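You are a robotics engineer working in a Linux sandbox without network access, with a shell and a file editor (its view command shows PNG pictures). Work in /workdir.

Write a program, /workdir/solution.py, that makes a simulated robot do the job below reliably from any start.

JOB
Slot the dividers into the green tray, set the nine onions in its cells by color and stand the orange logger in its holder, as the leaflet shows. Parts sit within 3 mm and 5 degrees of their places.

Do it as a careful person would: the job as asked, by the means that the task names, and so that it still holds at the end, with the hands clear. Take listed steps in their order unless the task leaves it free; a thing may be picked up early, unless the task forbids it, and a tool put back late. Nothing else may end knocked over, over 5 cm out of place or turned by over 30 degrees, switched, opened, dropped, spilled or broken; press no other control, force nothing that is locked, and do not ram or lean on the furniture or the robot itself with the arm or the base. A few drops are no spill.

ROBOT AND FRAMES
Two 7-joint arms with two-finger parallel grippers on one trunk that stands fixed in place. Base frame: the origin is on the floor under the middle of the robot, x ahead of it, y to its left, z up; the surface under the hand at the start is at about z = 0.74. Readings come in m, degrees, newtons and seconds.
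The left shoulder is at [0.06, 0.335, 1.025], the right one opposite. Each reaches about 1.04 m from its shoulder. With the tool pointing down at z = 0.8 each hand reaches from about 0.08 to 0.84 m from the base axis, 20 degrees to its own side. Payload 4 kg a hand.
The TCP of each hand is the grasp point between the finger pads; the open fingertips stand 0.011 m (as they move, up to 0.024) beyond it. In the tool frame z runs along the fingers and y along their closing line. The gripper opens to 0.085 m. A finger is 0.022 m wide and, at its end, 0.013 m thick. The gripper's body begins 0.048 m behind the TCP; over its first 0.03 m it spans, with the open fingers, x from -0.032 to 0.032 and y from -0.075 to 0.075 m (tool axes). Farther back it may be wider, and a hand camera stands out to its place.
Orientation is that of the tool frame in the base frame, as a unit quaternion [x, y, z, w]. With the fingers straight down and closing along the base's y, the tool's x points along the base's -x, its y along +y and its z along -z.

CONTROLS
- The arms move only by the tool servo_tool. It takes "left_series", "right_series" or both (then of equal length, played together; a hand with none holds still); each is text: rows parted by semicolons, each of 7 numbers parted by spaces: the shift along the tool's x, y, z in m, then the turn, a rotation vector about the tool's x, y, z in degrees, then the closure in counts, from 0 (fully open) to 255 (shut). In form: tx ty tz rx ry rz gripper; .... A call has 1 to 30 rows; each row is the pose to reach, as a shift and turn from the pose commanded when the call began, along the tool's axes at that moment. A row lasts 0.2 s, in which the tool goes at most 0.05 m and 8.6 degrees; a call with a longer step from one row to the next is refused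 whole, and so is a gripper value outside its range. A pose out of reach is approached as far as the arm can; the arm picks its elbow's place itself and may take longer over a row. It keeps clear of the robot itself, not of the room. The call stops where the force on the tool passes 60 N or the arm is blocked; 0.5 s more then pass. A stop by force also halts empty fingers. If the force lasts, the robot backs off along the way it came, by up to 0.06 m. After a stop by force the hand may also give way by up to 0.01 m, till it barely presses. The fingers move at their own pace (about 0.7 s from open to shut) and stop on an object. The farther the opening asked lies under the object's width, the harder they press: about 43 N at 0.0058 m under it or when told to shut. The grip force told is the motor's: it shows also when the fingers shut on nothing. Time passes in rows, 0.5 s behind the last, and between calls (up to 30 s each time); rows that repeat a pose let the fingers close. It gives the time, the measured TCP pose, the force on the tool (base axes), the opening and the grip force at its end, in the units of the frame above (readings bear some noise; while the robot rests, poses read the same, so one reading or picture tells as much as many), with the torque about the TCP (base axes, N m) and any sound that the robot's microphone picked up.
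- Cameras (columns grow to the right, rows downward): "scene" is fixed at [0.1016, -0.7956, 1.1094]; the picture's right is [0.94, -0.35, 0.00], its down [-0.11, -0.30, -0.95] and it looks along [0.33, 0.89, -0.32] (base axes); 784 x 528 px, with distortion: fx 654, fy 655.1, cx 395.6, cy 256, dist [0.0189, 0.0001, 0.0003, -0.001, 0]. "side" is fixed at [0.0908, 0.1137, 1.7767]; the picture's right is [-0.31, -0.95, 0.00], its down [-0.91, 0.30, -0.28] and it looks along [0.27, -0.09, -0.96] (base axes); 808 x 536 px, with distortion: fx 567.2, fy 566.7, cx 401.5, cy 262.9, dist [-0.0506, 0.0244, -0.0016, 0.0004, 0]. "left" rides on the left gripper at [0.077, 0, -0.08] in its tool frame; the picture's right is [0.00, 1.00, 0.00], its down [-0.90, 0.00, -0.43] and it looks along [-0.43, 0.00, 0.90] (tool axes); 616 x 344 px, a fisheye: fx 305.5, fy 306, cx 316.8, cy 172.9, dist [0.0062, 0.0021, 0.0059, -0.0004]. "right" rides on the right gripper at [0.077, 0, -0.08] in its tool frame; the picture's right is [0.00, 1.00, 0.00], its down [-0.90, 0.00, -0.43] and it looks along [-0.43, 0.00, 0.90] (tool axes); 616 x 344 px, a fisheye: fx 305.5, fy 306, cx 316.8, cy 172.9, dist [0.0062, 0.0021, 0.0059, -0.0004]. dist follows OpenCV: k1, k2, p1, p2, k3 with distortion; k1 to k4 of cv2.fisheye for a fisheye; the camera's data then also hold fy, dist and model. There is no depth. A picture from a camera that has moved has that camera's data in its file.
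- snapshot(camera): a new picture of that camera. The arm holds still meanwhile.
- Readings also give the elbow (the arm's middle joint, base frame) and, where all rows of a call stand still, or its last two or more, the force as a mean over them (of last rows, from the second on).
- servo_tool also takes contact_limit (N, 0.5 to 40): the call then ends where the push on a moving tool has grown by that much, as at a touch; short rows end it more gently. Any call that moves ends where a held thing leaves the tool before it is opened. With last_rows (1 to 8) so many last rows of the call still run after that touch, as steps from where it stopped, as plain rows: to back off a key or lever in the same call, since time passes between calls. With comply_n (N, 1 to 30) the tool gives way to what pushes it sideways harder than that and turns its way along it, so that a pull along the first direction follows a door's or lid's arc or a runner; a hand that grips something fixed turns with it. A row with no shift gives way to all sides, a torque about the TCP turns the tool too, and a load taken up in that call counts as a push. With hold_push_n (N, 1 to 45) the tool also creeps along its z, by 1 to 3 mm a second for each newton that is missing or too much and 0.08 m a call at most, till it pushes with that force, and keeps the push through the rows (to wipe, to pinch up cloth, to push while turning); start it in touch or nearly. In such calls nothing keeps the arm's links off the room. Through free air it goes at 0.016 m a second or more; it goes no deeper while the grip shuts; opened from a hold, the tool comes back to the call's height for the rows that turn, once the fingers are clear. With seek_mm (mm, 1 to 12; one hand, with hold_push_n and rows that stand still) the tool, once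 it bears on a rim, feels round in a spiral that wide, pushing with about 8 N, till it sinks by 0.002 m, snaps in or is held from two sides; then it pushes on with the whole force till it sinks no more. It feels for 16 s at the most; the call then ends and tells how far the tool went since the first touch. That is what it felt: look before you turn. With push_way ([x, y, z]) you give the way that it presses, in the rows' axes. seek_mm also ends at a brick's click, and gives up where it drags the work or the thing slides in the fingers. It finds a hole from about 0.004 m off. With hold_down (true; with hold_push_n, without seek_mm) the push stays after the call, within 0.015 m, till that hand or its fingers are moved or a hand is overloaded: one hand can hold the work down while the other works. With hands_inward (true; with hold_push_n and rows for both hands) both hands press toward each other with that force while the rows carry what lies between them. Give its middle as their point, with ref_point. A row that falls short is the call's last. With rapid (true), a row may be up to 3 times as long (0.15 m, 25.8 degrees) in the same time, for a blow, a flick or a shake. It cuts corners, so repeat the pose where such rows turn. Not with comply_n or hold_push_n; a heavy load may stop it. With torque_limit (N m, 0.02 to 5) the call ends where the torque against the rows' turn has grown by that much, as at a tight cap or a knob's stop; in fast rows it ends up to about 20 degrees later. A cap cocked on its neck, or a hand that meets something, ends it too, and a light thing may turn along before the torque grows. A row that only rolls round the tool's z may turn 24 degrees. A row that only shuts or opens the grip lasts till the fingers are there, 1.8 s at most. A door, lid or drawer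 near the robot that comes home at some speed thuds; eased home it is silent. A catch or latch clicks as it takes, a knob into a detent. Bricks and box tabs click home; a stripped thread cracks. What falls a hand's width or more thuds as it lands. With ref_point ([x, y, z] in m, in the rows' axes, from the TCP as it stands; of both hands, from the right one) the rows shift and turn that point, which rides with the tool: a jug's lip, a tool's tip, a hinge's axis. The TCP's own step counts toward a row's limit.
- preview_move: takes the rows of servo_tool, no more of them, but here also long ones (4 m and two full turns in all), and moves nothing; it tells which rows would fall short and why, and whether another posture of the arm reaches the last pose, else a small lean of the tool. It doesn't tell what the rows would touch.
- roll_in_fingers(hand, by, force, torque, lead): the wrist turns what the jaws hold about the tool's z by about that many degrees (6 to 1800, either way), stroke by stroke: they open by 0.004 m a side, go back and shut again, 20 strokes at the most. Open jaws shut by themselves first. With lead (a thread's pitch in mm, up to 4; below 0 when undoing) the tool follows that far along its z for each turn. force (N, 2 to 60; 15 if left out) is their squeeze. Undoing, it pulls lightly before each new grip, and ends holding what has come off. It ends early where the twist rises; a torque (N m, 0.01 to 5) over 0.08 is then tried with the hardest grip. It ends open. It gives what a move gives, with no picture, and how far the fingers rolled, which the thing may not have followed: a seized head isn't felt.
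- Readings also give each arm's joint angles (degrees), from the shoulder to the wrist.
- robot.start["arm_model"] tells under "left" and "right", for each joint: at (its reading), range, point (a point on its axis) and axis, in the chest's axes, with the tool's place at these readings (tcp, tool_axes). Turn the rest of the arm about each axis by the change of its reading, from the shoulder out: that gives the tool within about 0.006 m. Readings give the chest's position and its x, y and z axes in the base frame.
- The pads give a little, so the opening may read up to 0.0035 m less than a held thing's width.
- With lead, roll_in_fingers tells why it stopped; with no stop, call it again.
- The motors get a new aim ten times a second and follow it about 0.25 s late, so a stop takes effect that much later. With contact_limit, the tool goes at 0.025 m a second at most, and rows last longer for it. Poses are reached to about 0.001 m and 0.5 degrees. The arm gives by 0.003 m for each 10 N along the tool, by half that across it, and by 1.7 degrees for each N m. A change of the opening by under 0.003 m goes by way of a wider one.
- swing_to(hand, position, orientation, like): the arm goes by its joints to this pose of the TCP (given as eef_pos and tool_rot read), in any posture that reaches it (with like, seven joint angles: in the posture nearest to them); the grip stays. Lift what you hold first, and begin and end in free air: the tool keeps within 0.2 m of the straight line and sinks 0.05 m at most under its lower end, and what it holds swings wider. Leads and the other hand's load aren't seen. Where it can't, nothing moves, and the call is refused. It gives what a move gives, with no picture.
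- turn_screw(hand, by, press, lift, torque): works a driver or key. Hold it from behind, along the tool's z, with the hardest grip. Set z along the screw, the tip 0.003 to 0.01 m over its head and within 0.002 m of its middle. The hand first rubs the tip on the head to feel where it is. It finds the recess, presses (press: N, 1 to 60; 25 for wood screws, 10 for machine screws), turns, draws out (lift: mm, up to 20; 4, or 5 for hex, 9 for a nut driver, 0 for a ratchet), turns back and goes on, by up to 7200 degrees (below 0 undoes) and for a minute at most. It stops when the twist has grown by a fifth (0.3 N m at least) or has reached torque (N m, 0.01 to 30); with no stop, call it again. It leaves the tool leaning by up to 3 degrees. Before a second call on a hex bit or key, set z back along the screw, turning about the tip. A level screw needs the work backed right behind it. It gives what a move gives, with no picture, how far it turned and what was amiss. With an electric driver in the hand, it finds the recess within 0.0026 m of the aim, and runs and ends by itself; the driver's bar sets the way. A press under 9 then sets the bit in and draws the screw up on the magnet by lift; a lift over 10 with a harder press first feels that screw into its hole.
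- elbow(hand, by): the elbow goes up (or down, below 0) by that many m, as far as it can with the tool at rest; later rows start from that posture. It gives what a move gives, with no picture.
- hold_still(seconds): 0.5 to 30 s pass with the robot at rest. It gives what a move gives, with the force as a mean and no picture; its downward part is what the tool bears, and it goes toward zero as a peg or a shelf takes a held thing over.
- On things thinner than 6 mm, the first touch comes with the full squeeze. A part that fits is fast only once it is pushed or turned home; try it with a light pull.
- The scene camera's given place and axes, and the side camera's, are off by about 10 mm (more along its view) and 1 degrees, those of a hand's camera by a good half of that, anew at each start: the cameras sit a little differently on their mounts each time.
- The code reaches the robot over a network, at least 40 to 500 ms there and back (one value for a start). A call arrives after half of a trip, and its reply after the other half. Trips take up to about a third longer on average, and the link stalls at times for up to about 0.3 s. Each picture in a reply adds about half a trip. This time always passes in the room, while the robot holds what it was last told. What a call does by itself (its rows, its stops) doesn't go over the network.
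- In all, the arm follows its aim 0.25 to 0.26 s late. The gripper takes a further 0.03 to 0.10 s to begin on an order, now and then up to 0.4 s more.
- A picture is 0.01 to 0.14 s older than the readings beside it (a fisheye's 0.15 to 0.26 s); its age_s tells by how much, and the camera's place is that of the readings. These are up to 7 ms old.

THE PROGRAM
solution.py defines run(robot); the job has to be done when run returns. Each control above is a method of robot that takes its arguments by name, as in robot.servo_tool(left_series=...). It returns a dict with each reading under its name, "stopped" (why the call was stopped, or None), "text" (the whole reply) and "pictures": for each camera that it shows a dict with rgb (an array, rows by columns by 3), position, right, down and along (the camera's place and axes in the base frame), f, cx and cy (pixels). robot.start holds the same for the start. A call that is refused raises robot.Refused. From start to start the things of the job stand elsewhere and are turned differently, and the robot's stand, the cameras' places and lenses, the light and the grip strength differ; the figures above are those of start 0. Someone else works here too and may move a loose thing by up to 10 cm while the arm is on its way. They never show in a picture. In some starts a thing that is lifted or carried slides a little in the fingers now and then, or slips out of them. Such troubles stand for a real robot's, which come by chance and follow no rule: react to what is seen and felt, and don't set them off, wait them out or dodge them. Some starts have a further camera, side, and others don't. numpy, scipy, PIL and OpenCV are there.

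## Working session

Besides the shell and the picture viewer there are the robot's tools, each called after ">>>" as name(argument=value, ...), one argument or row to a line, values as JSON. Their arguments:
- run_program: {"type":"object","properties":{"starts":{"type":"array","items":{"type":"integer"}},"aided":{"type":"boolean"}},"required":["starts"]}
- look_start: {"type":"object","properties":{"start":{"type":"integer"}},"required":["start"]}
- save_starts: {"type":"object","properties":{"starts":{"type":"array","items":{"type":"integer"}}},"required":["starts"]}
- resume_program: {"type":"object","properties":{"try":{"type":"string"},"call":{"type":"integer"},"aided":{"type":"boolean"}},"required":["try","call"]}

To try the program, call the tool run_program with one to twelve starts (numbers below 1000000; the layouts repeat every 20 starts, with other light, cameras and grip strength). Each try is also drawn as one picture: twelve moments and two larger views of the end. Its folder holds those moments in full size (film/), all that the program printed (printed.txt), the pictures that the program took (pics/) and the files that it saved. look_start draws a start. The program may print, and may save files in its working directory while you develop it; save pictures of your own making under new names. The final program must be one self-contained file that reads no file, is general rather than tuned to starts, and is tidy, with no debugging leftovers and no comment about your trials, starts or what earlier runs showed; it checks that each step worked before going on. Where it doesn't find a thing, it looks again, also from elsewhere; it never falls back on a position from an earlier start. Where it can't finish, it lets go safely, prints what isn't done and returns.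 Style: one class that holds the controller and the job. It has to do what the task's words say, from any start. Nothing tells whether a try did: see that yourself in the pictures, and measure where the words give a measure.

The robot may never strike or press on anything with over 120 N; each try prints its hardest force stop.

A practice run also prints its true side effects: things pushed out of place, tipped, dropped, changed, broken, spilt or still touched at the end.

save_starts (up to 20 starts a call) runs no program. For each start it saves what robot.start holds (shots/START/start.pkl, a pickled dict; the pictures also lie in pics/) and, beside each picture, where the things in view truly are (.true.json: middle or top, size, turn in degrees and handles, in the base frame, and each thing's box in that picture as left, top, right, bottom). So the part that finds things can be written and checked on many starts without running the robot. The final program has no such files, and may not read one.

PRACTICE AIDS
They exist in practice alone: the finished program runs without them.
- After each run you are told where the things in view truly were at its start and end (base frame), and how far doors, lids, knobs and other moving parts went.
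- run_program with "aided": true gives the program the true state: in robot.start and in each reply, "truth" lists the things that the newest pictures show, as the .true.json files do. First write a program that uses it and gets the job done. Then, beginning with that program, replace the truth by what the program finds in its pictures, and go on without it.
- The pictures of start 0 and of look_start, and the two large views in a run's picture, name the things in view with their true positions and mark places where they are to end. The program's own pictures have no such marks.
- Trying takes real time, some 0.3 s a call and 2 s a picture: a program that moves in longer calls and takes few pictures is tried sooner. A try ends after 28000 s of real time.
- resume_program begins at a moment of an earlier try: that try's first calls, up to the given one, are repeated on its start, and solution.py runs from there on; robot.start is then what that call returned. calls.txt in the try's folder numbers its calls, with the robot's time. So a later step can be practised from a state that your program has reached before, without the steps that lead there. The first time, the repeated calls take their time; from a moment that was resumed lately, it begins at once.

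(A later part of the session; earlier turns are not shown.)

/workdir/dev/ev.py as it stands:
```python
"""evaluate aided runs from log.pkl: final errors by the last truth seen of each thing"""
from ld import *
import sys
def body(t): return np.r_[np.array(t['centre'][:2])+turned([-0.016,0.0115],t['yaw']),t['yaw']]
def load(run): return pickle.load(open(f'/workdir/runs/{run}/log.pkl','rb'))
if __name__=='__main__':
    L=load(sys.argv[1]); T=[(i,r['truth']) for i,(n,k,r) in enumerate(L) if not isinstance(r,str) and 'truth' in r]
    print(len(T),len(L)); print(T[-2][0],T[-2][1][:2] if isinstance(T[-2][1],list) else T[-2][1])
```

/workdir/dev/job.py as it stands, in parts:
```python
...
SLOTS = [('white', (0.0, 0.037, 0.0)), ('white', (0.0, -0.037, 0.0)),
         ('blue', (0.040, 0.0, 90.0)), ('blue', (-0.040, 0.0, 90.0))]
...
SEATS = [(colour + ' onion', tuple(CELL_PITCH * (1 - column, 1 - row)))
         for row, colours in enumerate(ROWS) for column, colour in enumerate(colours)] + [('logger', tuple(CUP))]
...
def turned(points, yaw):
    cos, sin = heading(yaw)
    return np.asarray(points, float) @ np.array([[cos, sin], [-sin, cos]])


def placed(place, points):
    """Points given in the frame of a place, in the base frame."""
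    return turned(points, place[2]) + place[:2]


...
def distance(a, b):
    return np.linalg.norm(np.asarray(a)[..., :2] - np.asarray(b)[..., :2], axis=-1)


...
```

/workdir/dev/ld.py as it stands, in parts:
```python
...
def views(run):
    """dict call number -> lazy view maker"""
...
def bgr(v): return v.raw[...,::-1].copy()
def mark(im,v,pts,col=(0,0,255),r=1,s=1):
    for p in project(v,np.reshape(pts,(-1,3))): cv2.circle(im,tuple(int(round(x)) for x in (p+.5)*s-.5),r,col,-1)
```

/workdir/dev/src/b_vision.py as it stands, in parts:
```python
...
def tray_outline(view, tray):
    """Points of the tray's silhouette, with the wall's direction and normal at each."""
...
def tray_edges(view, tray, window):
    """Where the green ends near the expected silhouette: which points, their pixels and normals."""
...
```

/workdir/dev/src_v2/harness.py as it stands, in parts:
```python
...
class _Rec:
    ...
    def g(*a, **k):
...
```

>>> run_program(
  starts=[200,201,202,206,208,209,211,212,213,214,218,219],
)

```text
start 200: the program ran to its end; ended at 1000 s after 458 calls; force stops 0; side effects: none; picture: runs/021_start200/film.png
truly, at the start (base frame, m): trial tray middle [0.398, 0.107, 0.758], turned 88.0 degrees; white divider middle [0.374, 0.356, 0.766], turned -16.0 degrees; blue divider middle [0.393, 0.426, 0.766], turned -16.0 degrees; white divider middle [0.364, 0.322, 0.766], turned -16.0 degrees; blue divider middle [0.383, 0.391, 0.766], turned -16.0 degrees; humidity logger middle [0.528, 0.33, 0.769], turned 43.0 degrees; small white onion middle [0.386, -0.232, 0.761], turned -94.0 degrees; small brown onion middle [0.49, -0.328, 0.762], turned -83.0 degrees; small red onion middle [0.292, -0.09, 0.761], turned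 -109.0 degrees; small brown onion middle [0.496, -0.097, 0.762], turned -11.0 degrees; small red onion middle [0.267, -0.35, 0.761], turned -101.0 degrees; small white onion middle [0.502, -0.182, 0.761], turned 119.0 degrees; small red onion middle [0.392, -0.312, 0.761], turned -81.0 degrees; small white onion middle [0.386, -0.109, 0.761], turned 173.0 degrees; small brown onion middle [0.278, -0.202, 0.762], turned 48.0 degrees; wooden comb stand middle [0.379, 0.374, 0.75], turned -106.0 degrees
truly, at the end (base frame, m): trial tray middle [0.4, 0.102, 0.758], turned 88.0 degrees; white divider middle [0.352, 0.088, 0.761], turned -92.0 degrees; blue divider middle [0.39, 0.127, 0.761], turned -2.0 degrees; white divider middle [0.426, 0.086, 0.761], turned -91.0 degrees; blue divider middle [0.387, 0.046, 0.761], turned -2.0 degrees; humidity logger middle [0.313, 0.226, 0.774], turned -7.0 degrees; small white onion middle [0.46, 0.005, 0.766], turned -75.0 degrees; small brown onion middle [0.464, 0.086, 0.767], turned -44.0 degrees; small red onion middle [0.313, 0.009, 0.766], turned -92.0 degrees; small brown onion middle [0.317, 0.169, 0.767], turned -14.0 degrees; small red onion middle [0.389, 0.085, 0.766], turned -73.0 degrees; small white onion middle [0.315, 0.089, 0.766], turned 126.0 degrees; small red onion middle [0.464, 0.164, 0.766], turned -41.0 degrees; small white onion middle [0.39, 0.167, 0.766], turned 180.0 degrees; small brown onion middle [0.386, 0.006, 0.767], turned 76.0 degrees; air nozzle middle [0.369, 0.621, 0.763], turned 180.0 degrees
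truly, parts that move: brown mailer left inner wall turns from 90 (shut) to 0 (open) degrees: 0 at the start, 0 to 0 on the way, 0 at the end
calls 459 secs 1138 fails ["'the red onion is off its place')"]

start 201: the program ran to its end; ended at 827 s after 400 calls; force stops 0; side effects: none; picture: runs/021_start201/film.png
truly, at the start (base frame, m): trial tray middle [0.382, 0.074, 0.758], turned -90.0 degrees; white divider middle [0.399, 0.358, 0.766], turned 18.0 degrees; blue divider middle [0.377, 0.427, 0.766], turned 18.0 degrees; white divider middle [0.41, 0.324, 0.766], turned 18.0 degrees; blue divider middle [0.388, 0.393, 0.766], turned 18.0 degrees; humidity logger middle [0.611, 0.401, 0.769], turned 59.0 degrees; small white onion middle [0.38, -0.195, 0.761], turned -104.0 degrees; small brown onion middle [0.471, -0.275, 0.762], turned -88.0 degrees; small red onion middle [0.282, -0.113, 0.761], turned 124.0 degrees; small brown onion middle [0.474, -0.149, 0.762], turned 23.0 degrees; small red onion middle [0.272, -0.325, 0.761], turned 52.0 degrees; small white onion middle [0.587, -0.209, 0.761], turned 112.0 degrees; small red onion middle [0.378, -0.322, 0.761], turned -12.0 degrees; small white onion middle [0.367, -0.113, 0.761], turned 136.0 degrees; small brown onion middle [0.288, -0.202, 0.762], turned 63.0 degrees; leaflet middle [0.693, 0.08, 0.873], turned -87.0 degrees
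truly, at the end (base frame, m): trial tray middle [0.385, 0.069, 0.758], turned -91.0 degrees; white divider middle [0.433, 0.084, 0.761], turned -91.0 degrees; blue divider middle [0.396, 0.045, 0.761], turned -1.0 degrees; white divider middle [0.359, 0.085, 0.761], turned -91.0 degrees; blue divider middle [0.396, 0.124, 0.761], turned -1.0 degrees; humidity logger middle [0.473, -0.054, 0.774], turned -31.0 degrees; small white onion middle [0.47, 0.083, 0.766], turned -83.0 degrees; small brown onion middle [0.471, 0.003, 0.767], turned -58.0 degrees; small red onion middle [0.472, 0.164, 0.766], turned 125.0 degrees; small brown onion middle [0.322, 0.085, 0.767], turned 44.0 degrees; small red onion middle [0.395, 0.085, 0.766], turned 81.0 degrees; small white onion middle [0.324, 0.165, 0.766], turned 63.0 degrees; small red onion middle [0.321, 0.006, 0.766], turned 28.0 degrees; small white onion middle [0.396, 0.004, 0.766], turned 137.0 degrees; small brown onion middle [0.396, 0.164, 0.767], turned 91.0 degrees; air nozzle middle [0.369, 0.621, 0.763], turned 180.0 degrees
truly, parts that move: brown mailer left inner wall turns from 90 (shut) to 0 (open) degrees: 0 at the start, 0 to 0 on the way, 0 at the end
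calls 401 secs 980 fails []

start 202: the program ran to its end; ended at 900 s after 436 calls; force stops 0; side effects: none; picture: runs/021_start202/film.png
truly, at the start (base frame, m): trial tray middle [0.49, 0.008, 0.758], turned 2.0 degrees; white divider middle [0.442, 0.329, 0.766], turned 36.0 degrees; blue divider middle [0.401, 0.388, 0.766], turned 36.0 degrees; white divider middle [0.463, 0.3, 0.766], turned 36.0 degrees; blue divider middle [0.422, 0.358, 0.766], turned 36.0 degrees; humidity logger middle [0.622, 0.28, 0.769], turned 180.0 degrees; small white onion middle [0.472, -0.252, 0.761], turned -107.0 degrees; small brown onion middle [0.539, -0.344, 0.762], turned -113.0 degrees; small red onion middle [0.292, -0.172, 0.761], turned 58.0 degrees; small brown onion middle [0.486, -0.169, 0.762], turned 16.0 degrees; small red onion middle [0.416, -0.427, 0.761], turned 159.0 degrees; small white onion middle [0.702, -0.23, 0.761], turned 124.0 degrees; small red onion middle [0.405, -0.332, 0.761], turned 64.0 degrees; small white onion middle [0.397, -0.205, 0.761], turned 3.0 degrees; small brown onion middle [0.328, -0.291, 0.762], turned -166.0 degrees; wooden comb stand middle [0.432, 0.344, 0.75], turned -54.0 degrees
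truly, at the end (base frame, m): trial tray middle [0.495, 0.003, 0.758], turned 3.0 degrees; white divider middle [0.477, 0.05, 0.761], turned 3.0 degrees; blue divider middle [0.518, 0.015, 0.761], turned -87.0 degrees; white divider middle [0.48, -0.023, 0.761], turned 3.0 degrees; blue divider middle [0.439, 0.012, 0.761], turned -87.0 degrees; humidity logger middle [0.611, 0.099, 0.774], turned -170.0 degrees; small white onion middle [0.475, 0.088, 0.766], turned -65.0 degrees; small brown onion middle [0.555, 0.092, 0.767], turned -61.0 degrees; small red onion middle [0.478, 0.014, 0.766], turned 81.0 degrees; small brown onion middle [0.398, 0.01, 0.767], turned 8.0 degrees; small red onion middle [0.395, 0.083, 0.766], turned -138.0 degrees; small white onion middle [0.558, 0.016, 0.766], turned 166.0 degrees; small red onion middle [0.561, -0.056, 0.766], turned 117.0 degrees; small white onion middle [0.401, -0.063, 0.766], turned 35.0 degrees; small brown onion middle [0.482, -0.061, 0.767], turned -124.0 degrees; driver module middle [0.364, 0.571, 0.764], turned -90.0 degrees
truly, parts that move: brown mailer left inner wall turns from 90 (shut) to 0 (open) degrees: 0 at the start, 0 to 0 on the way, 0 at the end
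calls 437 secs 1075 fails ["'the red onion is off its place')"]

start 206: the program ran to its end; ended at 832 s after 404 calls; force stops 0; side effects: none; picture: runs/021_start206/film.png
truly, at the start (base frame, m): trial tray middle [0.365, 0.18, 0.758], turned -87.0 degrees; white divider middle [0.42, 0.439, 0.766], turned 8.0 degrees; blue divider middle [0.41, 0.511, 0.766], turned 8.0 degrees; white divider middle [0.425, 0.404, 0.766], turned 8.0 degrees; blue divider middle [0.415, 0.475, 0.766], turned 8.0 degrees; humidity logger middle [0.553, 0.277, 0.769], turned -110.0 degrees; small white onion middle [0.394, -0.129, 0.761], turned -15.0 degrees; small brown onion middle [0.498, -0.187, 0.762], turned -122.0 degrees; small red onion middle [0.259, -0.012, 0.761], turned 148.0 degrees; small brown onion middle [0.575, 0.078, 0.762], turned 51.0 degrees; small red onion middle [0.264, -0.276, 0.761], turned -19.0 degrees; small white onion middle [0.528, -0.014, 0.761], turned -178.0 degrees; small red onion middle [0.431, -0.27, 0.761], turned 27.0 degrees; small white onion middle [0.426, -0.038, 0.761], turned 149.0 degrees; small brown onion middle [0.298, -0.101, 0.762], turned 24.0 degrees; leaflet middle [0.769, 0.239, 0.873], turned -87.0 degrees
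truly, at the end (base frame, m): trial tray middle [0.367, 0.177, 0.758], turned -87.0 degrees; white divider middle [0.415, 0.195, 0.761], turned -87.0 degrees; blue divider middle [0.38, 0.153, 0.761], turned 3.0 degrees; white divider middle [0.341, 0.191, 0.761], turned -87.0 degrees; blue divider middle [0.376, 0.233, 0.761], turned 3.0 degrees; humidity logger middle [0.464, 0.06, 0.774], turned -149.0 degrees; small white onion middle [0.381, 0.112, 0.766], turned -3.0 degrees; small brown onion middle [0.305, 0.189, 0.767], turned -110.0 degrees; small red onion middle [0.445, 0.278, 0.766], turned 177.0 degrees; small brown onion middle [0.373, 0.273, 0.767], turned 55.0 degrees; small red onion middle [0.308, 0.109, 0.766], turned 13.0 degrees; small white onion middle [0.452, 0.197, 0.766], turned -179.0 degrees; small red onion middle [0.377, 0.195, 0.766], turned 61.0 degrees; small white onion middle [0.299, 0.269, 0.766], turned 153.0 degrees; small brown onion middle [0.456, 0.116, 0.767], turned 44.0 degrees; brown mailer left outer wall middle [0.363, -0.575, 0.741], turned to -0.0 degrees (shut 90.0, open 0.0)
truly, parts that move: brown mailer left outer wall turns from 90 (shut) to 0 (open) degrees: -0 at the start, -0 to -0 on the way, -0 at the end; brown mailer left inner wall turns from 90 (shut) to 0 (open) degrees: 0 at the start, 0 to 0 on the way, 0 at the end
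calls 405 secs 992 fails []

start 208: the program ran to its end; ended at 790 s after 401 calls; force stops 0; side effects: none; picture: runs/021_start208/film.png
truly, at the start (base frame, m): trial tray middle [0.431, 0.117, 0.758], turned -90.0 degrees; white divider middle [0.352, 0.352, 0.766], turned -20.0 degrees; blue divider middle [0.377, 0.419, 0.766], turned -20.0 degrees; white divider middle [0.339, 0.318, 0.766], turned -20.0 degrees; blue divider middle [0.364, 0.385, 0.766], turned -20.0 degrees; humidity logger middle [0.507, 0.289, 0.769], turned 58.0 degrees; small white onion middle [0.352, -0.248, 0.761], turned -101.0 degrees; small brown onion middle [0.549, -0.205, 0.762], turned -102.0 degrees; small red onion middle [0.278, -0.111, 0.761], turned 161.0 degrees; small brown onion middle [0.5, -0.111, 0.762], turned 24.0 degrees; small red onion middle [0.316, -0.406, 0.761], turned 80.0 degrees; small white onion middle [0.465, -0.236, 0.761], turned 117.0 degrees; small red onion middle [0.547, -0.366, 0.761], turned 140.0 degrees; small white onion middle [0.368, -0.105, 0.761], turned 121.0 degrees; small brown onion middle [0.275, -0.209, 0.762], turned 64.0 degrees; leaflet middle [0.735, -0.032, 0.873], turned -96.0 degrees
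truly, at the end (base frame, m): trial tray middle [0.434, 0.113, 0.758], turned -91.0 degrees; white divider middle [0.482, 0.128, 0.761], turned -91.0 degrees; blue divider middle [0.444, 0.089, 0.761], turned -1.0 degrees; white divider middle [0.408, 0.129, 0.761], turned -91.0 degrees; blue divider middle [0.445, 0.169, 0.761], turned -1.0 degrees; humidity logger middle [0.521, -0.01, 0.774], turned 69.0 degrees; small white onion middle [0.444, 0.048, 0.766], turned -83.0 degrees; small brown onion middle [0.518, 0.046, 0.767], turned -103.0 degrees; small red onion middle [0.52, 0.207, 0.766], turned 179.0 degrees; small brown onion middle [0.371, 0.129, 0.767], turned 34.0 degrees; small red onion middle [0.37, 0.05, 0.766], turned 140.0 degrees; small white onion middle [0.373, 0.209, 0.766], turned 147.0 degrees; small red onion middle [0.443, 0.129, 0.766], turned -180.0 degrees; small white onion middle [0.52, 0.127, 0.766], turned 120.0 degrees; small brown onion middle [0.446, 0.21, 0.767], turned 92.0 degrees; driver module middle [0.314, 0.621, 0.764], turned -90.0 degrees
truly, parts that move: brown mailer left inner wall turns from 90 (shut) to 0 (open) degrees: 0 at the start, 0 to 0 on the way, 0 at the end
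calls 402 secs 988 fails []

start 209: the program ran to its end; ended at 898 s after 403 calls; force stops 0; side effects: none; picture: runs/021_start209/film.png
truly, at the start (base frame, m): trial tray middle [0.404, 0.114, 0.758], turned -171.0 degrees; white divider middle [0.422, 0.345, 0.766], turned 17.0 degrees; blue divider middle [0.401, 0.414, 0.766], turned 17.0 degrees; white divider middle [0.432, 0.31, 0.766], turned 17.0 degrees; blue divider middle [0.411, 0.379, 0.766], turned 17.0 degrees; humidity logger middle [0.589, 0.304, 0.769], turned 146.0 degrees; small white onion middle [0.391, -0.229, 0.761], turned -97.0 degrees; small brown onion middle [0.472, -0.234, 0.762], turned -108.0 degrees; small red onion middle [0.266, -0.108, 0.761], turned 147.0 degrees; small brown onion middle [0.474, -0.146, 0.762], turned 27.0 degrees; small red onion middle [0.326, -0.381, 0.761], turned -120.0 degrees; small white onion middle [0.639, -0.229, 0.761], turned 73.0 degrees; small red onion middle [0.406, -0.397, 0.761], turned 63.0 degrees; small white onion middle [0.361, -0.129, 0.761], turned 155.0 degrees; small brown onion middle [0.305, -0.214, 0.762], turned 66.0 degrees; leaflet middle [0.764, 0.116, 0.873], turned -91.0 degrees
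truly, at the end (base frame, m): trial tray middle [0.409, 0.11, 0.758], turned -171.0 degrees; white divider middle [0.421, 0.139, 0.761], turned 9.0 degrees; blue divider middle [0.387, 0.096, 0.761], turned -81.0 degrees; white divider middle [0.432, 0.065, 0.761], turned 9.0 degrees; blue divider middle [0.465, 0.108, 0.761], turned -81.0 degrees; humidity logger middle [0.301, 0.003, 0.774], turned 146.0 degrees; small white onion middle [0.493, 0.187, 0.766], turned -59.0 degrees; small brown onion middle [0.506, 0.113, 0.767], turned -60.0 degrees; small red onion middle [0.517, 0.041, 0.766], turned 176.0 degrees; small brown onion middle [0.415, 0.174, 0.767], turned 66.0 degrees; small red onion middle [0.337, 0.163, 0.766], turned -53.0 degrees; small white onion middle [0.347, 0.088, 0.766], turned 121.0 degrees; small red onion middle [0.426, 0.102, 0.766], turned 131.0 degrees; small white onion middle [0.438, 0.028, 0.766], turned 174.0 degrees; small brown onion middle [0.357, 0.017, 0.767], turned 95.0 degrees; air nozzle middle [0.369, 0.621, 0.763], turned 180.0 degrees
truly, parts that move: brown mailer left inner wall turns from 90 (shut) to 0 (open) degrees: 0 at the start, 0 to 0 on the way, 0 at the end
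calls 404 secs 994 fails []

start 211: the program ran to its end; ended at 867 s after 437 calls; force stops 0; side effects: none; picture: runs/021_start211/film.png
truly, at the start (base frame, m): trial tray middle [0.416, 0.137, 0.758], turned -94.0 degrees; white divider middle [0.425, 0.394, 0.766], turned -20.0 degrees; blue divider middle [0.45, 0.462, 0.766], turned -20.0 degrees; white divider middle [0.412, 0.36, 0.766], turned -20.0 degrees; blue divider middle [0.437, 0.428, 0.766], turned -20.0 degrees; humidity logger middle [0.693, 0.285, 0.769], turned 164.0 degrees; small white onion middle [0.444, -0.246, 0.761], turned -77.0 degrees; small brown onion middle [0.554, -0.245, 0.762], turned -69.0 degrees; small red onion middle [0.351, -0.071, 0.761], turned 149.0 degrees; small brown onion middle [0.527, -0.059, 0.762], turned 31.0 degrees; small red onion middle [0.335, -0.293, 0.761], turned -151.0 degrees; small white onion middle [0.531, -0.138, 0.761], turned 159.0 degrees; small red onion middle [0.5, -0.365, 0.761], turned 81.0 degrees; small white onion middle [0.437, -0.079, 0.761], turned 160.0 degrees; small brown onion middle [0.36, -0.181, 0.762], turned 171.0 degrees; leaflet middle [0.752, 0.011, 0.873], turned -103.0 degrees
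truly, at the end (base frame, m): trial tray middle [0.418, 0.135, 0.758], turned -94.0 degrees; white divider middle [0.468, 0.147, 0.761], turned -94.0 degrees; blue divider middle [0.428, 0.109, 0.761], turned -4.0 degrees; white divider middle [0.393, 0.153, 0.761], turned -94.0 degrees; blue divider middle [0.434, 0.19, 0.761], turned -4.0 degrees; humidity logger middle [0.498, 0.007, 0.774], turned -176.0 degrees; small white onion middle [0.425, 0.07, 0.766], turned -63.0 degrees; small brown onion middle [0.498, 0.063, 0.767], turned -103.0 degrees; small red onion middle [0.509, 0.223, 0.766], turned 154.0 degrees; small brown onion middle [0.356, 0.155, 0.767], turned 18.0 degrees; small red onion middle [0.351, 0.074, 0.766], turned -124.0 degrees; small white onion middle [0.364, 0.236, 0.766], turned 165.0 degrees; small red onion middle [0.43, 0.151, 0.766], turned 117.0 degrees; small white onion middle [0.504, 0.145, 0.766], turned 167.0 degrees; small brown onion middle [0.435, 0.229, 0.767], turned 177.0 degrees; driver module middle [0.364, 0.671, 0.764], turned -90.0 degrees
truly, parts that move: brown mailer left inner wall turns from 90 (shut) to 0 (open) degrees: 0 at the start, 0 to 0 on the way, 0 at the end
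calls 438 secs 1019 fails ["'the white onion is off its place')"]

start 212: the program ran to its end; ended at 933 s after 409 calls; force stops 0; side effects: none; picture: runs/021_start212/film.png
truly, at the start (base frame, m): trial tray middle [0.45, 0.041, 0.758], turned -88.0 degrees; white divider middle [0.473, 0.293, 0.766], turned 7.0 degrees; blue divider middle [0.464, 0.364, 0.766], turned 7.0 degrees; white divider middle [0.477, 0.257, 0.766], turned 7.0 degrees; blue divider middle [0.469, 0.329, 0.766], turned 7.0 degrees; humidity logger middle [0.651, 0.166, 0.769], turned 119.0 degrees; small white onion middle [0.426, -0.266, 0.761], turned 3.0 degrees; small brown onion middle [0.609, -0.229, 0.762], turned -98.0 degrees; small red onion middle [0.31, -0.156, 0.761], turned -42.0 degrees; small brown onion middle [0.557, -0.148, 0.762], turned -4.0 degrees; small red onion middle [0.495, -0.469, 0.761], turned -75.0 degrees; small white onion middle [0.516, -0.304, 0.761], turned 166.0 degrees; small red onion middle [0.436, -0.353, 0.761], turned -25.0 degrees; small white onion middle [0.404, -0.19, 0.761], turned 151.0 degrees; small brown onion middle [0.348, -0.272, 0.762], turned 65.0 degrees; leaflet middle [0.803, 0.018, 0.873], turned -93.0 degrees
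truly, at the end (base frame, m): trial tray middle [0.451, 0.034, 0.758], turned -88.0 degrees; white divider middle [0.498, 0.052, 0.761], turned -88.0 degrees; blue divider middle [0.463, 0.01, 0.761], turned 2.0 degrees; white divider middle [0.424, 0.049, 0.761], turned -88.0 degrees; blue divider middle [0.459, 0.091, 0.761], turned 2.0 degrees; humidity logger middle [0.545, -0.084, 0.774], turned 29.0 degrees; small white onion middle [0.534, 0.052, 0.766], turned 56.0 degrees; small brown onion middle [0.387, 0.046, 0.767], turned -24.0 degrees; small red onion middle [0.461, 0.051, 0.766], turned -39.0 degrees; small brown onion middle [0.539, -0.027, 0.767], turned -3.0 degrees; small red onion middle [0.531, 0.134, 0.766], turned -12.0 degrees; small white onion middle [0.464, -0.03, 0.766], turned -150.0 degrees; small red onion middle [0.391, -0.033, 0.766], turned 19.0 degrees; small white onion middle [0.383, 0.127, 0.766], turned 174.0 degrees; small brown onion middle [0.458, 0.131, 0.767], turned 98.0 degrees; driver module middle [0.364, 0.571, 0.764], turned -90.0 degrees
truly, parts that move: brown mailer left inner wall turns from 90 (shut) to 0 (open) degrees: 0 at the start, 0 to 0 on the way, 0 at the end
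calls 410 secs 1030 fails []

start 213: the program ran to its end; ended at 962 s after 413 calls; force stops 0; side effects: none; picture: runs/021_start213/film.png
truly, at the start (base frame, m): trial tray middle [0.461, 0.096, 0.758], turned -94.0 degrees; white divider middle [0.53, 0.356, 0.766], turned 3.0 degrees; blue divider middle [0.526, 0.427, 0.766], turned 3.0 degrees; white divider middle [0.532, 0.32, 0.766], turned 3.0 degrees; blue divider middle [0.528, 0.391, 0.766], turned 3.0 degrees; humidity logger middle [0.77, 0.325, 0.769], turned -180.0 degrees; small white onion middle [0.405, -0.192, 0.761], turned 68.0 degrees; small brown onion middle [0.521, -0.279, 0.762], turned -108.0 degrees; small red onion middle [0.325, -0.146, 0.761], turned 150.0 degrees; small brown onion middle [0.558, -0.124, 0.762], turned -4.0 degrees; small red onion middle [0.31, -0.311, 0.761], turned 99.0 degrees; small white onion middle [0.534, -0.205, 0.761], turned -108.0 degrees; small red onion middle [0.412, -0.273, 0.761], turned -169.0 degrees; small white onion middle [0.409, -0.099, 0.761], turned 132.0 degrees; small brown onion middle [0.324, -0.231, 0.762], turned 64.0 degrees; leaflet middle [0.728, 0.057, 0.873], turned -94.0 degrees
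truly, at the end (base frame, m): trial tray middle [0.465, 0.094, 0.758], turned -95.0 degrees; white divider middle [0.514, 0.106, 0.761], turned -94.0 degrees; blue divider middle [0.474, 0.068, 0.761], turned -5.0 degrees; white divider middle [0.441, 0.111, 0.761], turned -95.0 degrees; blue divider middle [0.481, 0.148, 0.761], turned -5.0 degrees; humidity logger middle [0.545, -0.035, 0.774], turned 10.0 degrees; small white onion middle [0.471, 0.03, 0.766], turned 82.0 degrees; small brown onion middle [0.545, 0.022, 0.767], turned -102.0 degrees; small red onion middle [0.477, 0.107, 0.766], turned 164.0 degrees; small brown onion middle [0.403, 0.115, 0.767], turned -8.0 degrees; small red onion middle [0.397, 0.036, 0.766], turned 123.0 degrees; small white onion middle [0.41, 0.195, 0.766], turned -121.0 degrees; small red onion middle [0.557, 0.181, 0.766], turned -154.0 degrees; small white onion middle [0.55, 0.103, 0.766], turned 138.0 degrees; small brown onion middle [0.482, 0.188, 0.767], turned 78.0 degrees; driver module middle [0.364, 0.621, 0.764], turned -90.0 degrees
truly, parts that move: brown mailer left inner wall turns from 90 (shut) to 0 (open) degrees: 0 at the start, 0 to 0 on the way, 0 at the end
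calls 414 secs 1030 fails []

start 214: the program ran to its end; ended at 906 s after 398 calls; force stops 0; side effects: none; picture: runs/021_start214/film.png
truly, at the start (base frame, m): trial tray middle [0.41, 0.088, 0.758], turned 79.0 degrees; white divider middle [0.42, 0.369, 0.766], turned -21.0 degrees; blue divider middle [0.446, 0.436, 0.766], turned -21.0 degrees; white divider middle [0.407, 0.336, 0.766], turned -21.0 degrees; blue divider middle [0.433, 0.403, 0.766], turned -21.0 degrees; humidity logger middle [0.627, 0.257, 0.769], turned 131.0 degrees; small white onion middle [0.414, -0.192, 0.761], turned -98.0 degrees; small brown onion middle [0.476, -0.302, 0.762], turned -70.0 degrees; small red onion middle [0.32, -0.117, 0.761], turned 132.0 degrees; small brown onion middle [0.525, -0.123, 0.762], turned 12.0 degrees; small red onion middle [0.358, -0.285, 0.761], turned 60.0 degrees; small white onion middle [0.501, -0.203, 0.761], turned 162.0 degrees; small red onion middle [0.337, -0.399, 0.761], turned -125.0 degrees; small white onion middle [0.438, -0.119, 0.761], turned 137.0 degrees; small brown onion middle [0.341, -0.204, 0.762], turned -80.0 degrees; leaflet middle [0.67, -0.02, 0.873], turned -90.0 degrees
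truly, at the end (base frame, m): trial tray middle [0.411, 0.084, 0.758], turned 79.0 degrees; white divider middle [0.361, 0.077, 0.761], turned -101.0 degrees; blue divider middle [0.404, 0.11, 0.761], turned -11.0 degrees; white divider middle [0.433, 0.064, 0.761], turned -101.0 degrees; blue divider middle [0.39, 0.031, 0.761], turned -11.0 degrees; humidity logger middle [0.345, 0.221, 0.774], turned 1.0 degrees; small white onion middle [0.455, -0.02, 0.766], turned -87.0 degrees; small brown onion middle [0.47, 0.057, 0.767], turned -30.0 degrees; small red onion middle [0.485, 0.135, 0.766], turned 122.0 degrees; small brown onion middle [0.338, 0.164, 0.767], turned 110.0 degrees; small red onion middle [0.309, 0.006, 0.766], turned 69.0 degrees; small white onion middle [0.324, 0.084, 0.766], turned 160.0 degrees; small red onion middle [0.397, 0.07, 0.766], turned -85.0 degrees; small white onion middle [0.41, 0.149, 0.766], turned 135.0 degrees; small brown onion middle [0.383, -0.008, 0.767], turned -70.0 degrees; driver module middle [0.364, 0.621, 0.764], turned -90.0 degrees
truly, parts that move: brown mailer left inner wall turns from 90 (shut) to 0 (open) degrees: 0 at the start, 0 to 0 on the way, 0 at the end
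calls 399 secs 1036 fails []

start 218: the program ran to its end; ended at 941 s after 428 calls; force stops 0; side effects: none; picture: runs/021_start218/film.png
truly, at the start (base frame, m): trial tray middle [0.418, 0.05, 0.758], turned 172.0 degrees; white divider middle [0.377, 0.281, 0.766], turned 19.0 degrees; blue divider middle [0.354, 0.349, 0.766], turned 19.0 degrees; white divider middle [0.388, 0.247, 0.766], turned 19.0 degrees; blue divider middle [0.365, 0.315, 0.766], turned 19.0 degrees; humidity logger middle [0.543, 0.287, 0.769], turned -103.0 degrees; small white onion middle [0.37, -0.278, 0.761], turned -120.0 degrees; small brown onion middle [0.594, -0.314, 0.762], turned -76.0 degrees; small red onion middle [0.287, -0.193, 0.761], turned 139.0 degrees; small brown onion middle [0.544, -0.167, 0.762], turned -12.0 degrees; small red onion middle [0.259, -0.397, 0.761], turned 161.0 degrees; small white onion middle [0.517, -0.268, 0.761], turned 143.0 degrees; small red onion middle [0.39, -0.358, 0.761], turned 163.0 degrees; small white onion middle [0.41, -0.156, 0.761], turned 157.0 degrees; small brown onion middle [0.279, -0.278, 0.762], turned -122.0 degrees; leaflet middle [0.708, 0.17, 0.873], turned -85.0 degrees
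truly, at the end (base frame, m): trial tray middle [0.421, 0.044, 0.758], turned 172.0 degrees; white divider middle [0.43, -0.006, 0.761], turned -8.0 degrees; blue divider middle [0.395, 0.036, 0.761], turned -98.0 degrees; white divider middle [0.44, 0.067, 0.761], turned -8.0 degrees; blue divider middle [0.475, 0.025, 0.761], turned -98.0 degrees; humidity logger middle [0.288, -0.03, 0.774], turned -103.0 degrees; small white onion middle [0.355, 0.042, 0.766], turned -116.0 degrees; small brown onion middle [0.445, 0.105, 0.767], turned -35.0 degrees; small red onion middle [0.503, -0.055, 0.766], turned 153.0 degrees; small brown onion middle [0.345, -0.032, 0.767], turned -19.0 degrees; small red onion middle [0.365, 0.115, 0.766], turned 175.0 degrees; small white onion middle [0.525, 0.093, 0.766], turned 174.0 degrees; small red onion middle [0.434, 0.03, 0.766], turned -156.0 degrees; small white onion middle [0.424, -0.044, 0.766], turned 150.0 degrees; small brown onion middle [0.514, 0.019, 0.767], turned -109.0 degrees; air nozzle middle [0.369, 0.571, 0.763], turned 180.0 degrees
truly, parts that move: brown mailer left inner wall turns from 90 (shut) to 0 (open) degrees: 0 at the start, 0 to 0 on the way, 0 at the end
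calls 429 secs 1021 fails []

start 219: the program ran to its end; ended at 831 s after 402 calls; force stops 0; side effects: none; picture: runs/021_start219/film.png
truly, at the start (base frame, m): trial tray middle [0.521, 0.001, 0.758], turned -94.0 degrees; white divider middle [0.472, 0.227, 0.766], turned -6.0 degrees; blue divider middle [0.479, 0.299, 0.766], turned -6.0 degrees; white divider middle [0.468, 0.191, 0.766], turned -6.0 degrees; blue divider middle [0.476, 0.263, 0.766], turned -6.0 degrees; humidity logger middle [0.639, 0.264, 0.769], turned 74.0 degrees; small white onion middle [0.499, -0.368, 0.761], turned 19.0 degrees; small brown onion middle [0.615, -0.416, 0.762], turned -109.0 degrees; small red onion middle [0.38, -0.21, 0.761], turned 22.0 degrees; small brown onion middle [0.581, -0.212, 0.762], turned 22.0 degrees; small red onion middle [0.393, -0.47, 0.761], turned 41.0 degrees; small white onion middle [0.649, -0.304, 0.761], turned 162.0 degrees; small red onion middle [0.548, -0.503, 0.761], turned 120.0 degrees; small white onion middle [0.459, -0.216, 0.761], turned 133.0 degrees; small brown onion middle [0.39, -0.322, 0.762], turned 47.0 degrees; wooden comb stand middle [0.474, 0.245, 0.75], turned -96.0 degrees
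truly, at the end (base frame, m): trial tray middle [0.523, -0.002, 0.758], turned -94.0 degrees; white divider middle [0.498, 0.016, 0.761], turned -94.0 degrees; blue divider middle [0.532, -0.027, 0.761], turned -4.0 degrees; white divider middle [0.572, 0.01, 0.761], turned -94.0 degrees; blue divider middle [0.538, 0.053, 0.761], turned -4.0 degrees; humidity logger middle [0.603, -0.13, 0.774], turned 34.0 degrees; small white onion middle [0.468, 0.098, 0.766], turned 55.0 degrees; small brown onion middle [0.541, 0.092, 0.767], turned -62.0 degrees; small red onion middle [0.614, 0.088, 0.766], turned 36.0 degrees; small brown onion middle [0.604, -0.072, 0.767], turned 28.0 degrees; small red onion middle [0.455, -0.061, 0.766], turned 97.0 degrees; small white onion middle [0.609, 0.008, 0.766], turned -82.0 degrees; small red onion middle [0.535, 0.012, 0.766], turned 177.0 degrees; small white onion middle [0.529, -0.067, 0.766], turned 138.0 degrees; small brown onion middle [0.461, 0.018, 0.767], turned 84.0 degrees; driver module middle [0.414, 0.567, 0.764], turned -90.0 degrees
truly, parts that move: brown mailer left inner wall turns from 90 (shut) to 0 (open) degrees: 0 at the start, 0 to 0 on the way, 0 at the end
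calls 403 secs 998 fails []
```

View /workdir/runs/021_start212/film.png

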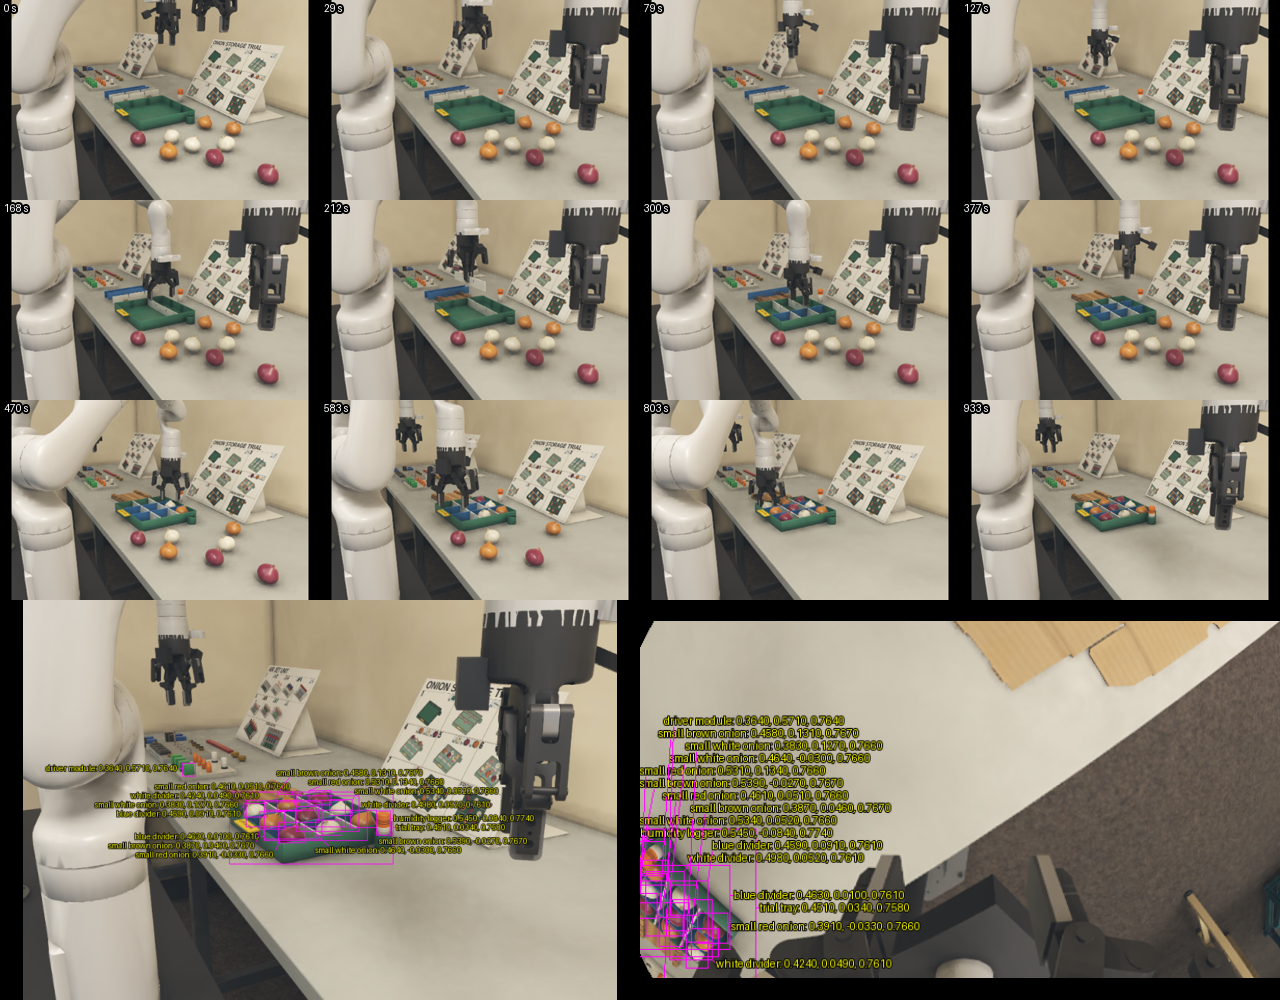

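```bash
cd /workdir/dev; ls ../runs/021_start212 ../runs/021_start212/film; cat > chk.py <<'E'
"""end errors from typed true end positions (mm): tray x y yaw | dividers w b w b | logger | onions w b r b r w r w b"""
from job import *
import sys
names=['white','blue','white','blue','logger']+[c+' onion' for c in 'white brown red brown red white red white brown'.split()]
for line in open(sys.argv[1]):
    v=np.array(line.split(),float); n=int(v[0]); t=v[1:4]*[1e-3,1e-3,1]; P=v[4:].reshape(-1,2)/1e3; assert len(P)==14,n
    tray=np.r_[t[:2]+turned([-0.016,0.0115],t[2]),t[2]]
    G=[(c,np.array(s[:2])) for c,s in SLOTS]+[(c,np.array(s)) for c,s in SEATS]
    idx=[min((k for k,g in enumerate(G) if g[0]==nm),key=lambda k:distance(placed(tray,G[k][1]),p)) for nm,p in zip(names,P)]
    assert len(set(idx))==14,n
    L=np.array([G[k][1] for k in idx])
    # the tray's frame from its given middle and turn, the four dividers and the logger
    fit=least_squares(lambda q:np.r_[(placed(q,L[:5])-P[:5]).ravel(),placed(q,[0.016,-0.0115])-t[:2],(q[2]-t[2])*0.001],tray,x_scale=[1e-3,1e-3,1]).x
    e=1e3*distance(placed(fit,L),P); print(n,'div',e[:4].round(1),'logger',e[4].round(1),'onions',e[5:].round(1),'max',e.max().round(1))
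E
cat > end21.txt <<'E'
200 400 102 88 352 88 390 127 426 86 387 46 313 226 460 5 464 86 313 9 317 169 389 85 315 89 464 164 390 167 386 6
201 385 69 -91 433 84 396 45 359 85 396 124 473 -54 470 83 471 3 472 164 322 85 395 85 324 165 321 6 396 4 396 164
202 495 3 3 477 50 518 15 480 -23 439 12 611 99 475 88 555 92 478 14 398 10 395 83 558 16 561 -56 401 -63 482 -61
206 367 177 -87 415 195 380 153 341 191 376 233 464 60 381 112 305 189 445 278 373 273 308 109 452 197 377 195 299 269 456 116
208 434 113 -91 482 128 444 89 408 129 445 169 521 -10 444 48 518 46 520 207 371 129 370 50 373 209 443 129 520 127 446 210
209 409 110 -171 421 139 387 96 432 65 465 108 301 3 493 187 506 113 517 41 415 174 337 163 347 88 426 102 438 28 357 17
211 418 135 -94 468 147 428 109 393 153 434 190 498 7 425 70 498 63 509 223 356 155 351 74 364 236 430 151 504 145 435 229
212 451 34 -88 498 52 463 10 424 49 459 91 545 -84 534 52 387 46 461 51 539 -27 531 134 464 -30 391 -33 383 127 458 131
213 465 94 -95 514 106 474 68 441 111 481 148 545 -35 471 30 545 22 477 107 403 115 397 36 410 195 557 181 550 103 482 188
214 411 84 79 361 77 404 110 433 64 390 31 345 221 455 -20 470 57 485 135 338 164 309 6 324 84 397 70 410 149 383 -8
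218 421 44 172 430 -6 395 36 440 67 475 25 288 -30 355 42 445 105 503 -55 345 -32 365 115 525 93 434 30 424 -44 514 19
219 523 -2 -94 498 16 532 -27 572 10 538 53 603 -130 468 98 541 92 614 88 604 -72 455 -61 609 8 535 12 529 -67 461 18
E
python3 chk.py end21.txt; grep -c 'fit_tray.*-> None' ../runs/021_*/trace.txt | cut -d_ -f2 | tr '\n' ' '; for r in ../runs/021_*; do echo -n "$(grep -c '> slot_in' $r/trace.txt)/$(grep -c '> press_div' $r/trace.txt) "; done
```

```text
../runs/021_start212:
calls.txt
film
film.png
log.pkl
pics
printed.txt
solution.py
trace.txt

../runs/021_start212/film:
00_0s.png
01_29s.png
02_79s.png
03_127s.png
04_168s.png
05_212s.png
06_300s.png
07_377s.png
08_470s.png
09_583s.png
10_803s.png
11_933s.png
200 div [0.6 0.6 0.6 0.8] logger 0.6 onions [0.6 2.  0.7 0.7 1.6 0.7 0.9 0.8 0.8] max 2.0
201 div [0.2 0.6 0.1 0.8] logger 0.5 onions [0.7 2.1 1.  0.5 1.1 1.1 0.5 1.1 1.2] max 2.1
202 div [0.7 0.5 0.5 0.9] logger 1.2 onions [0.8 0.8 0.6 0.7 0.5 1.5 1.  1.8 0.6] max 1.8
206 div [0.2 0.3 0.2 0.3] logger 0.4 onions [1.7 1.  2.7 0.7 0.5 0.2 2.  0.8 1.2] max 2.7
208 div [0.3 0.2 0.5 0.5] logger 0.7 onions [1.  1.7 0.6 1.1 0.5 1.3 1.9 1.3 1.2] max 1.9
209 div [0.7 0.4 0.3 0.8] logger 0.5 onions [1.3 1.  0.8 1.  0.9 1.9 0.3 1.  1.2] max 1.9
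211 div [0.5 1.2 0.7 0.3] logger 1.0 onions [0.7 1.4 1.9 1.1 2.  1.  1.2 0.9 2. ] max 2.0
212 div [0.1 0.7 0.1 0.7] logger 0.5 onions [1.8 1.6 0.5 1.  1.1 0.6 1.  1.2 0.5] max 1.8
213 div [0.6 0.7 0.6 0.4] logger 0.5 onions [1.2 0.8 1.6 0.9 1.3 0.8 1.5 1.4 2. ] max 2.0
214 div [0.5 0.4 0.5 0.5] logger 0.3 onions [1.8 0.3 0.7 1.6 0.6 0.3 0.5 1.8 0.8] max 1.8
218 div [0.3 0.5 0.1 0.3] logger 0.3 onions [1.3 1.2 2.2 1.1 0.9 0.9 1.2 1.7 1. ] max 2.2
219 div [0.2 0.2 0.3 0.1] logger 0.6 onions [0.8 0.9 1.2 1.2 0.2 0.5 1.1 0.3 0.8] max 1.2
start200/trace.txt:2 start201/trace.txt:0 start202/trace.txt:0 start206/trace.txt:0 start208/trace.txt:0 start209/trace.txt:1 start211/trace.txt:0 start212/trace.txt:0 start213/trace.txt:2 start214/trace.txt:0 start218/trace.txt:0 start219/trace.txt:0 4/0 4/0 4/0 4/0 4/0 4/0 4/0 4/0 4/0 4/0 4/0 4/0 
```

```bash
cd /workdir/runs; for r in 200 209 213; do grep -n -B3 -A4 'fit_tray.*-> None' 021_start$r/trace.txt | grep -v ' t[0-9]* \[' | cut -c1-150 | head -12; echo; done; grep -n 'find_onions.*red 0.44' 021_start206/trace.txt | grep -o '<red 0.44[^>]*>' | tr '\n' ' '; grep -A5 'inspect_seat(red onion, \[-0.08, 0.074\]' 021_start206/trace.txt | grep -E 'fit_tray|find_tray' | cut -c1-130
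```

```text
885-      #431 snap right
886:      = fit_tray([view], [ 0.3883  0.0863 88.41  ]) -> None
887-      = search_tray([view], array) -> [ 0.388  0.086 88.41 ]
888:      = fit_tray([view], [ 0.388  0.086 88.41 ]) -> None
889-      > park()
892-      #434 snap left

742-    > find_tray(right, 40.7337, [0.138, 0.079], 0.03)
744-      #355 snap right
745:      = fit_tray([view], [  0.4267   0.1011 189.2663]) -> None
746-      = search_tray([view], array) -> None
747-      > park()

333-      #177 snap right
334:      = fit_tray([view], [  0.4772   0.1091 265.5903]) -> None
335-      = search_tray([view], array) -> [  0.476    0.11   265.5903]
336:      = fit_tray([view], [  0.476    0.11   265.5903]) -> None
337-      > park()
340-      #180 snap left

<red 0.4456 0.2784 z0.745 r0.0232> <red 0.4458 0.2787 z0.745 r0.0235> <red 0.4461 0.2785 z0.745 r0.0236> <red 0.4459 0.2786 z0.745 r0.0237> <red 0.4470 0.2780 z0.745 r0.0236> <red 0.4455 0.2793 z0.745 r0.0232> <red 0.4455 0.2785 z0.745 r0.0232> <red 0.4458 0.2788 z0.745 r0.0236> <red 0.4456 0.2787 z0.745 r0.0237> <red 0.4459 0.2789 z0.745 r0.0236>     > find_tray(left, 229.0, [-0.08, 0.074], 0.03)
      = fit_tray([view], [  0.3771   0.1927 273.1473]) -> [[  0.3769   0.193  273.1257], None]
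    > find_tray(left, 229.0, [-0.08, 0.074], 0.03)
      = fit_tray([view], [  0.377    0.1925 273.1305]) -> [[  0.3771   0.1927 273.1476], None]
    > find_tray(left, 229.0, [-0.08, 0.074], 0.03)
      = fit_tray([view], [  0.3769   0.1928 273.1133]) -> [[  0.3768   0.1929 273.1058], None]
```

```bash
cd /workdir/dev; export OMP_NUM_THREADS=1; cat > t34.py <<'E'
from ev import *
ims=[]
for run,n,tray in (('021_start200',431,[0.3883,0.0863,88.41]),('021_start209',355,[0.4267,0.1011,189.2663]),('021_start213',177,[0.4772,0.1091,265.5903])):
    out,get=views(run); v=get(n); tray=np.array(tray)
    idx,found,_,w=tray_edges(v,tray,3); print(np.bincount(idx//40,minlength=4),np.bincount(idx[w==1]//40,minlength=4), v.tcp)
    im=bgr(v); im[v.usable<.5]//=2
    mark(im,v,tray_outline(v,tray)[0],(0,0,255),1,1)
    for p in found: cv2.circle(im,tuple(int(x) for x in p),2,(255,0,0),1)
    ims.append(im)
cv2.imwrite('../view/a.png',np.vstack([np.hstack(ims[:2]),np.hstack([ims[2],ims[2]*0])]))
E
python3 t34.py; cd ../runs; sed -n 880,905p 021_start200/trace.txt | sed 's/ F \[.*//' | cut -c1-130;  sed -n 330,352p 021_start213/trace.txt | sed 's/ F \[.*//' | cut -c1-130
```

```text
[ 0  8 40 28] [ 0  8 40 28] [0.2953 0.1845 0.9093]
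[10  0 13  0] [ 0  0 13  0] [ 0.2748 -0.0348  0.9088]
[24 21  4 21] [24 21  4 21] [ 0.5071 -0.0055  0.9099]
    > find_tray(right, 161.59, [0.138, 0.079], 0.03)
      > park()
        #428 l t934 [0.3127, 0.2268, 0.88]
        #429 l t937 [0.3498, 0.5623, 0.9608]
      #430 r t942 [0.2953, 0.1845, 0.9093]
      #431 snap right
      = fit_tray([view], [ 0.3883  0.0863 88.41  ]) -> None
      = search_tray([view], array) -> [ 0.388  0.086 88.41 ]
      = fit_tray([view], [ 0.388  0.086 88.41 ]) -> None
      > park()
        #432 r t949 [0.3484, -0.5625, 0.9604]
      #433 l t952 [0.3753, 0.0955, 0.9724]
      #434 snap left
      = fit_tray([view], [ 0.3883  0.0863 88.41  ]) -> [[ 0.3884  0.086  88.458 ], None]
      > park()
        #435 l t956 [0.3525, 0.5635, 0.9597]
      #436 r t962 [0.2973, 0.1877, 0.925]
      #437 snap right
      = fit_tray([view], [ 0.3884  0.086  88.458 ]) -> [[ 0.3881  0.0858 88.3129], None]
    = find_upright_loggers(view, level) -> [<logger 0.3125 0.2259 z0.745 r0.0120>]
    = find_onions(view, level) -> [<white 0.3902 0.1671 z0.745 r0.0230>, <red 0.4624 0.1655 z0.745 r0.0238>, <brown 0.3163 0.1680 
  < inspect_seat True
> fill_seat(brown onion, [0.08, 0.074], 0.0026)
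  > inspect_seat(brown onion, [0.08, 0.074], 0.0026)
    > find_tray(right, 131.0, [0.08, 0.074], 0.03)
      #438 r t965 [0.2809, 0.1393, 0.9101]
    > find_tray(right, 311.0, [0.08, 0.074], 0.03)
      #175 r t430 [0.5462, 0.0234, 0.8787]
      #176 r t432 [0.5071, -0.0055, 0.9099]
      #177 snap right
      = fit_tray([view], [  0.4772   0.1091 265.5903]) -> None
      = search_tray([view], array) -> [  0.476    0.11   265.5903]
      = fit_tray([view], [  0.476    0.11   265.5903]) -> None
      > park()
        #178 r t438 [0.3527, -0.5632, 0.9579]
      #179 l t441 [0.4647, 0.1163, 0.9712]
      #180 snap left
      = fit_tray([view], [  0.4772   0.1091 265.5903]) -> [[  0.4776   0.1086 265.4469], None]
      > park()
        #181 l t446 [0.3528, 0.5628, 0.9605]
      #182 r t450 [0.5123, -0.0037, 0.9231]
      #183 snap right
      = fit_tray([view], [  0.4776   0.1086 265.4469]) -> [[  0.4766   0.1085 265.5752], None]
    = find_upright_loggers(view, level) -> []
    = find_fallen_loggers(view, level) -> []
    = find_onions(view, level) -> [<brown 0.5575 -0.1248 z0.740 r0.0232>, <brown 0.5450 0.0225 z0.745 r0.0241>]
  < inspect_seat True
> fill_seat(white onion, [0.0, 0.074], 0.002)
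  > inspect_seat(white onion, [0.0, 0.074], 0.002)
```

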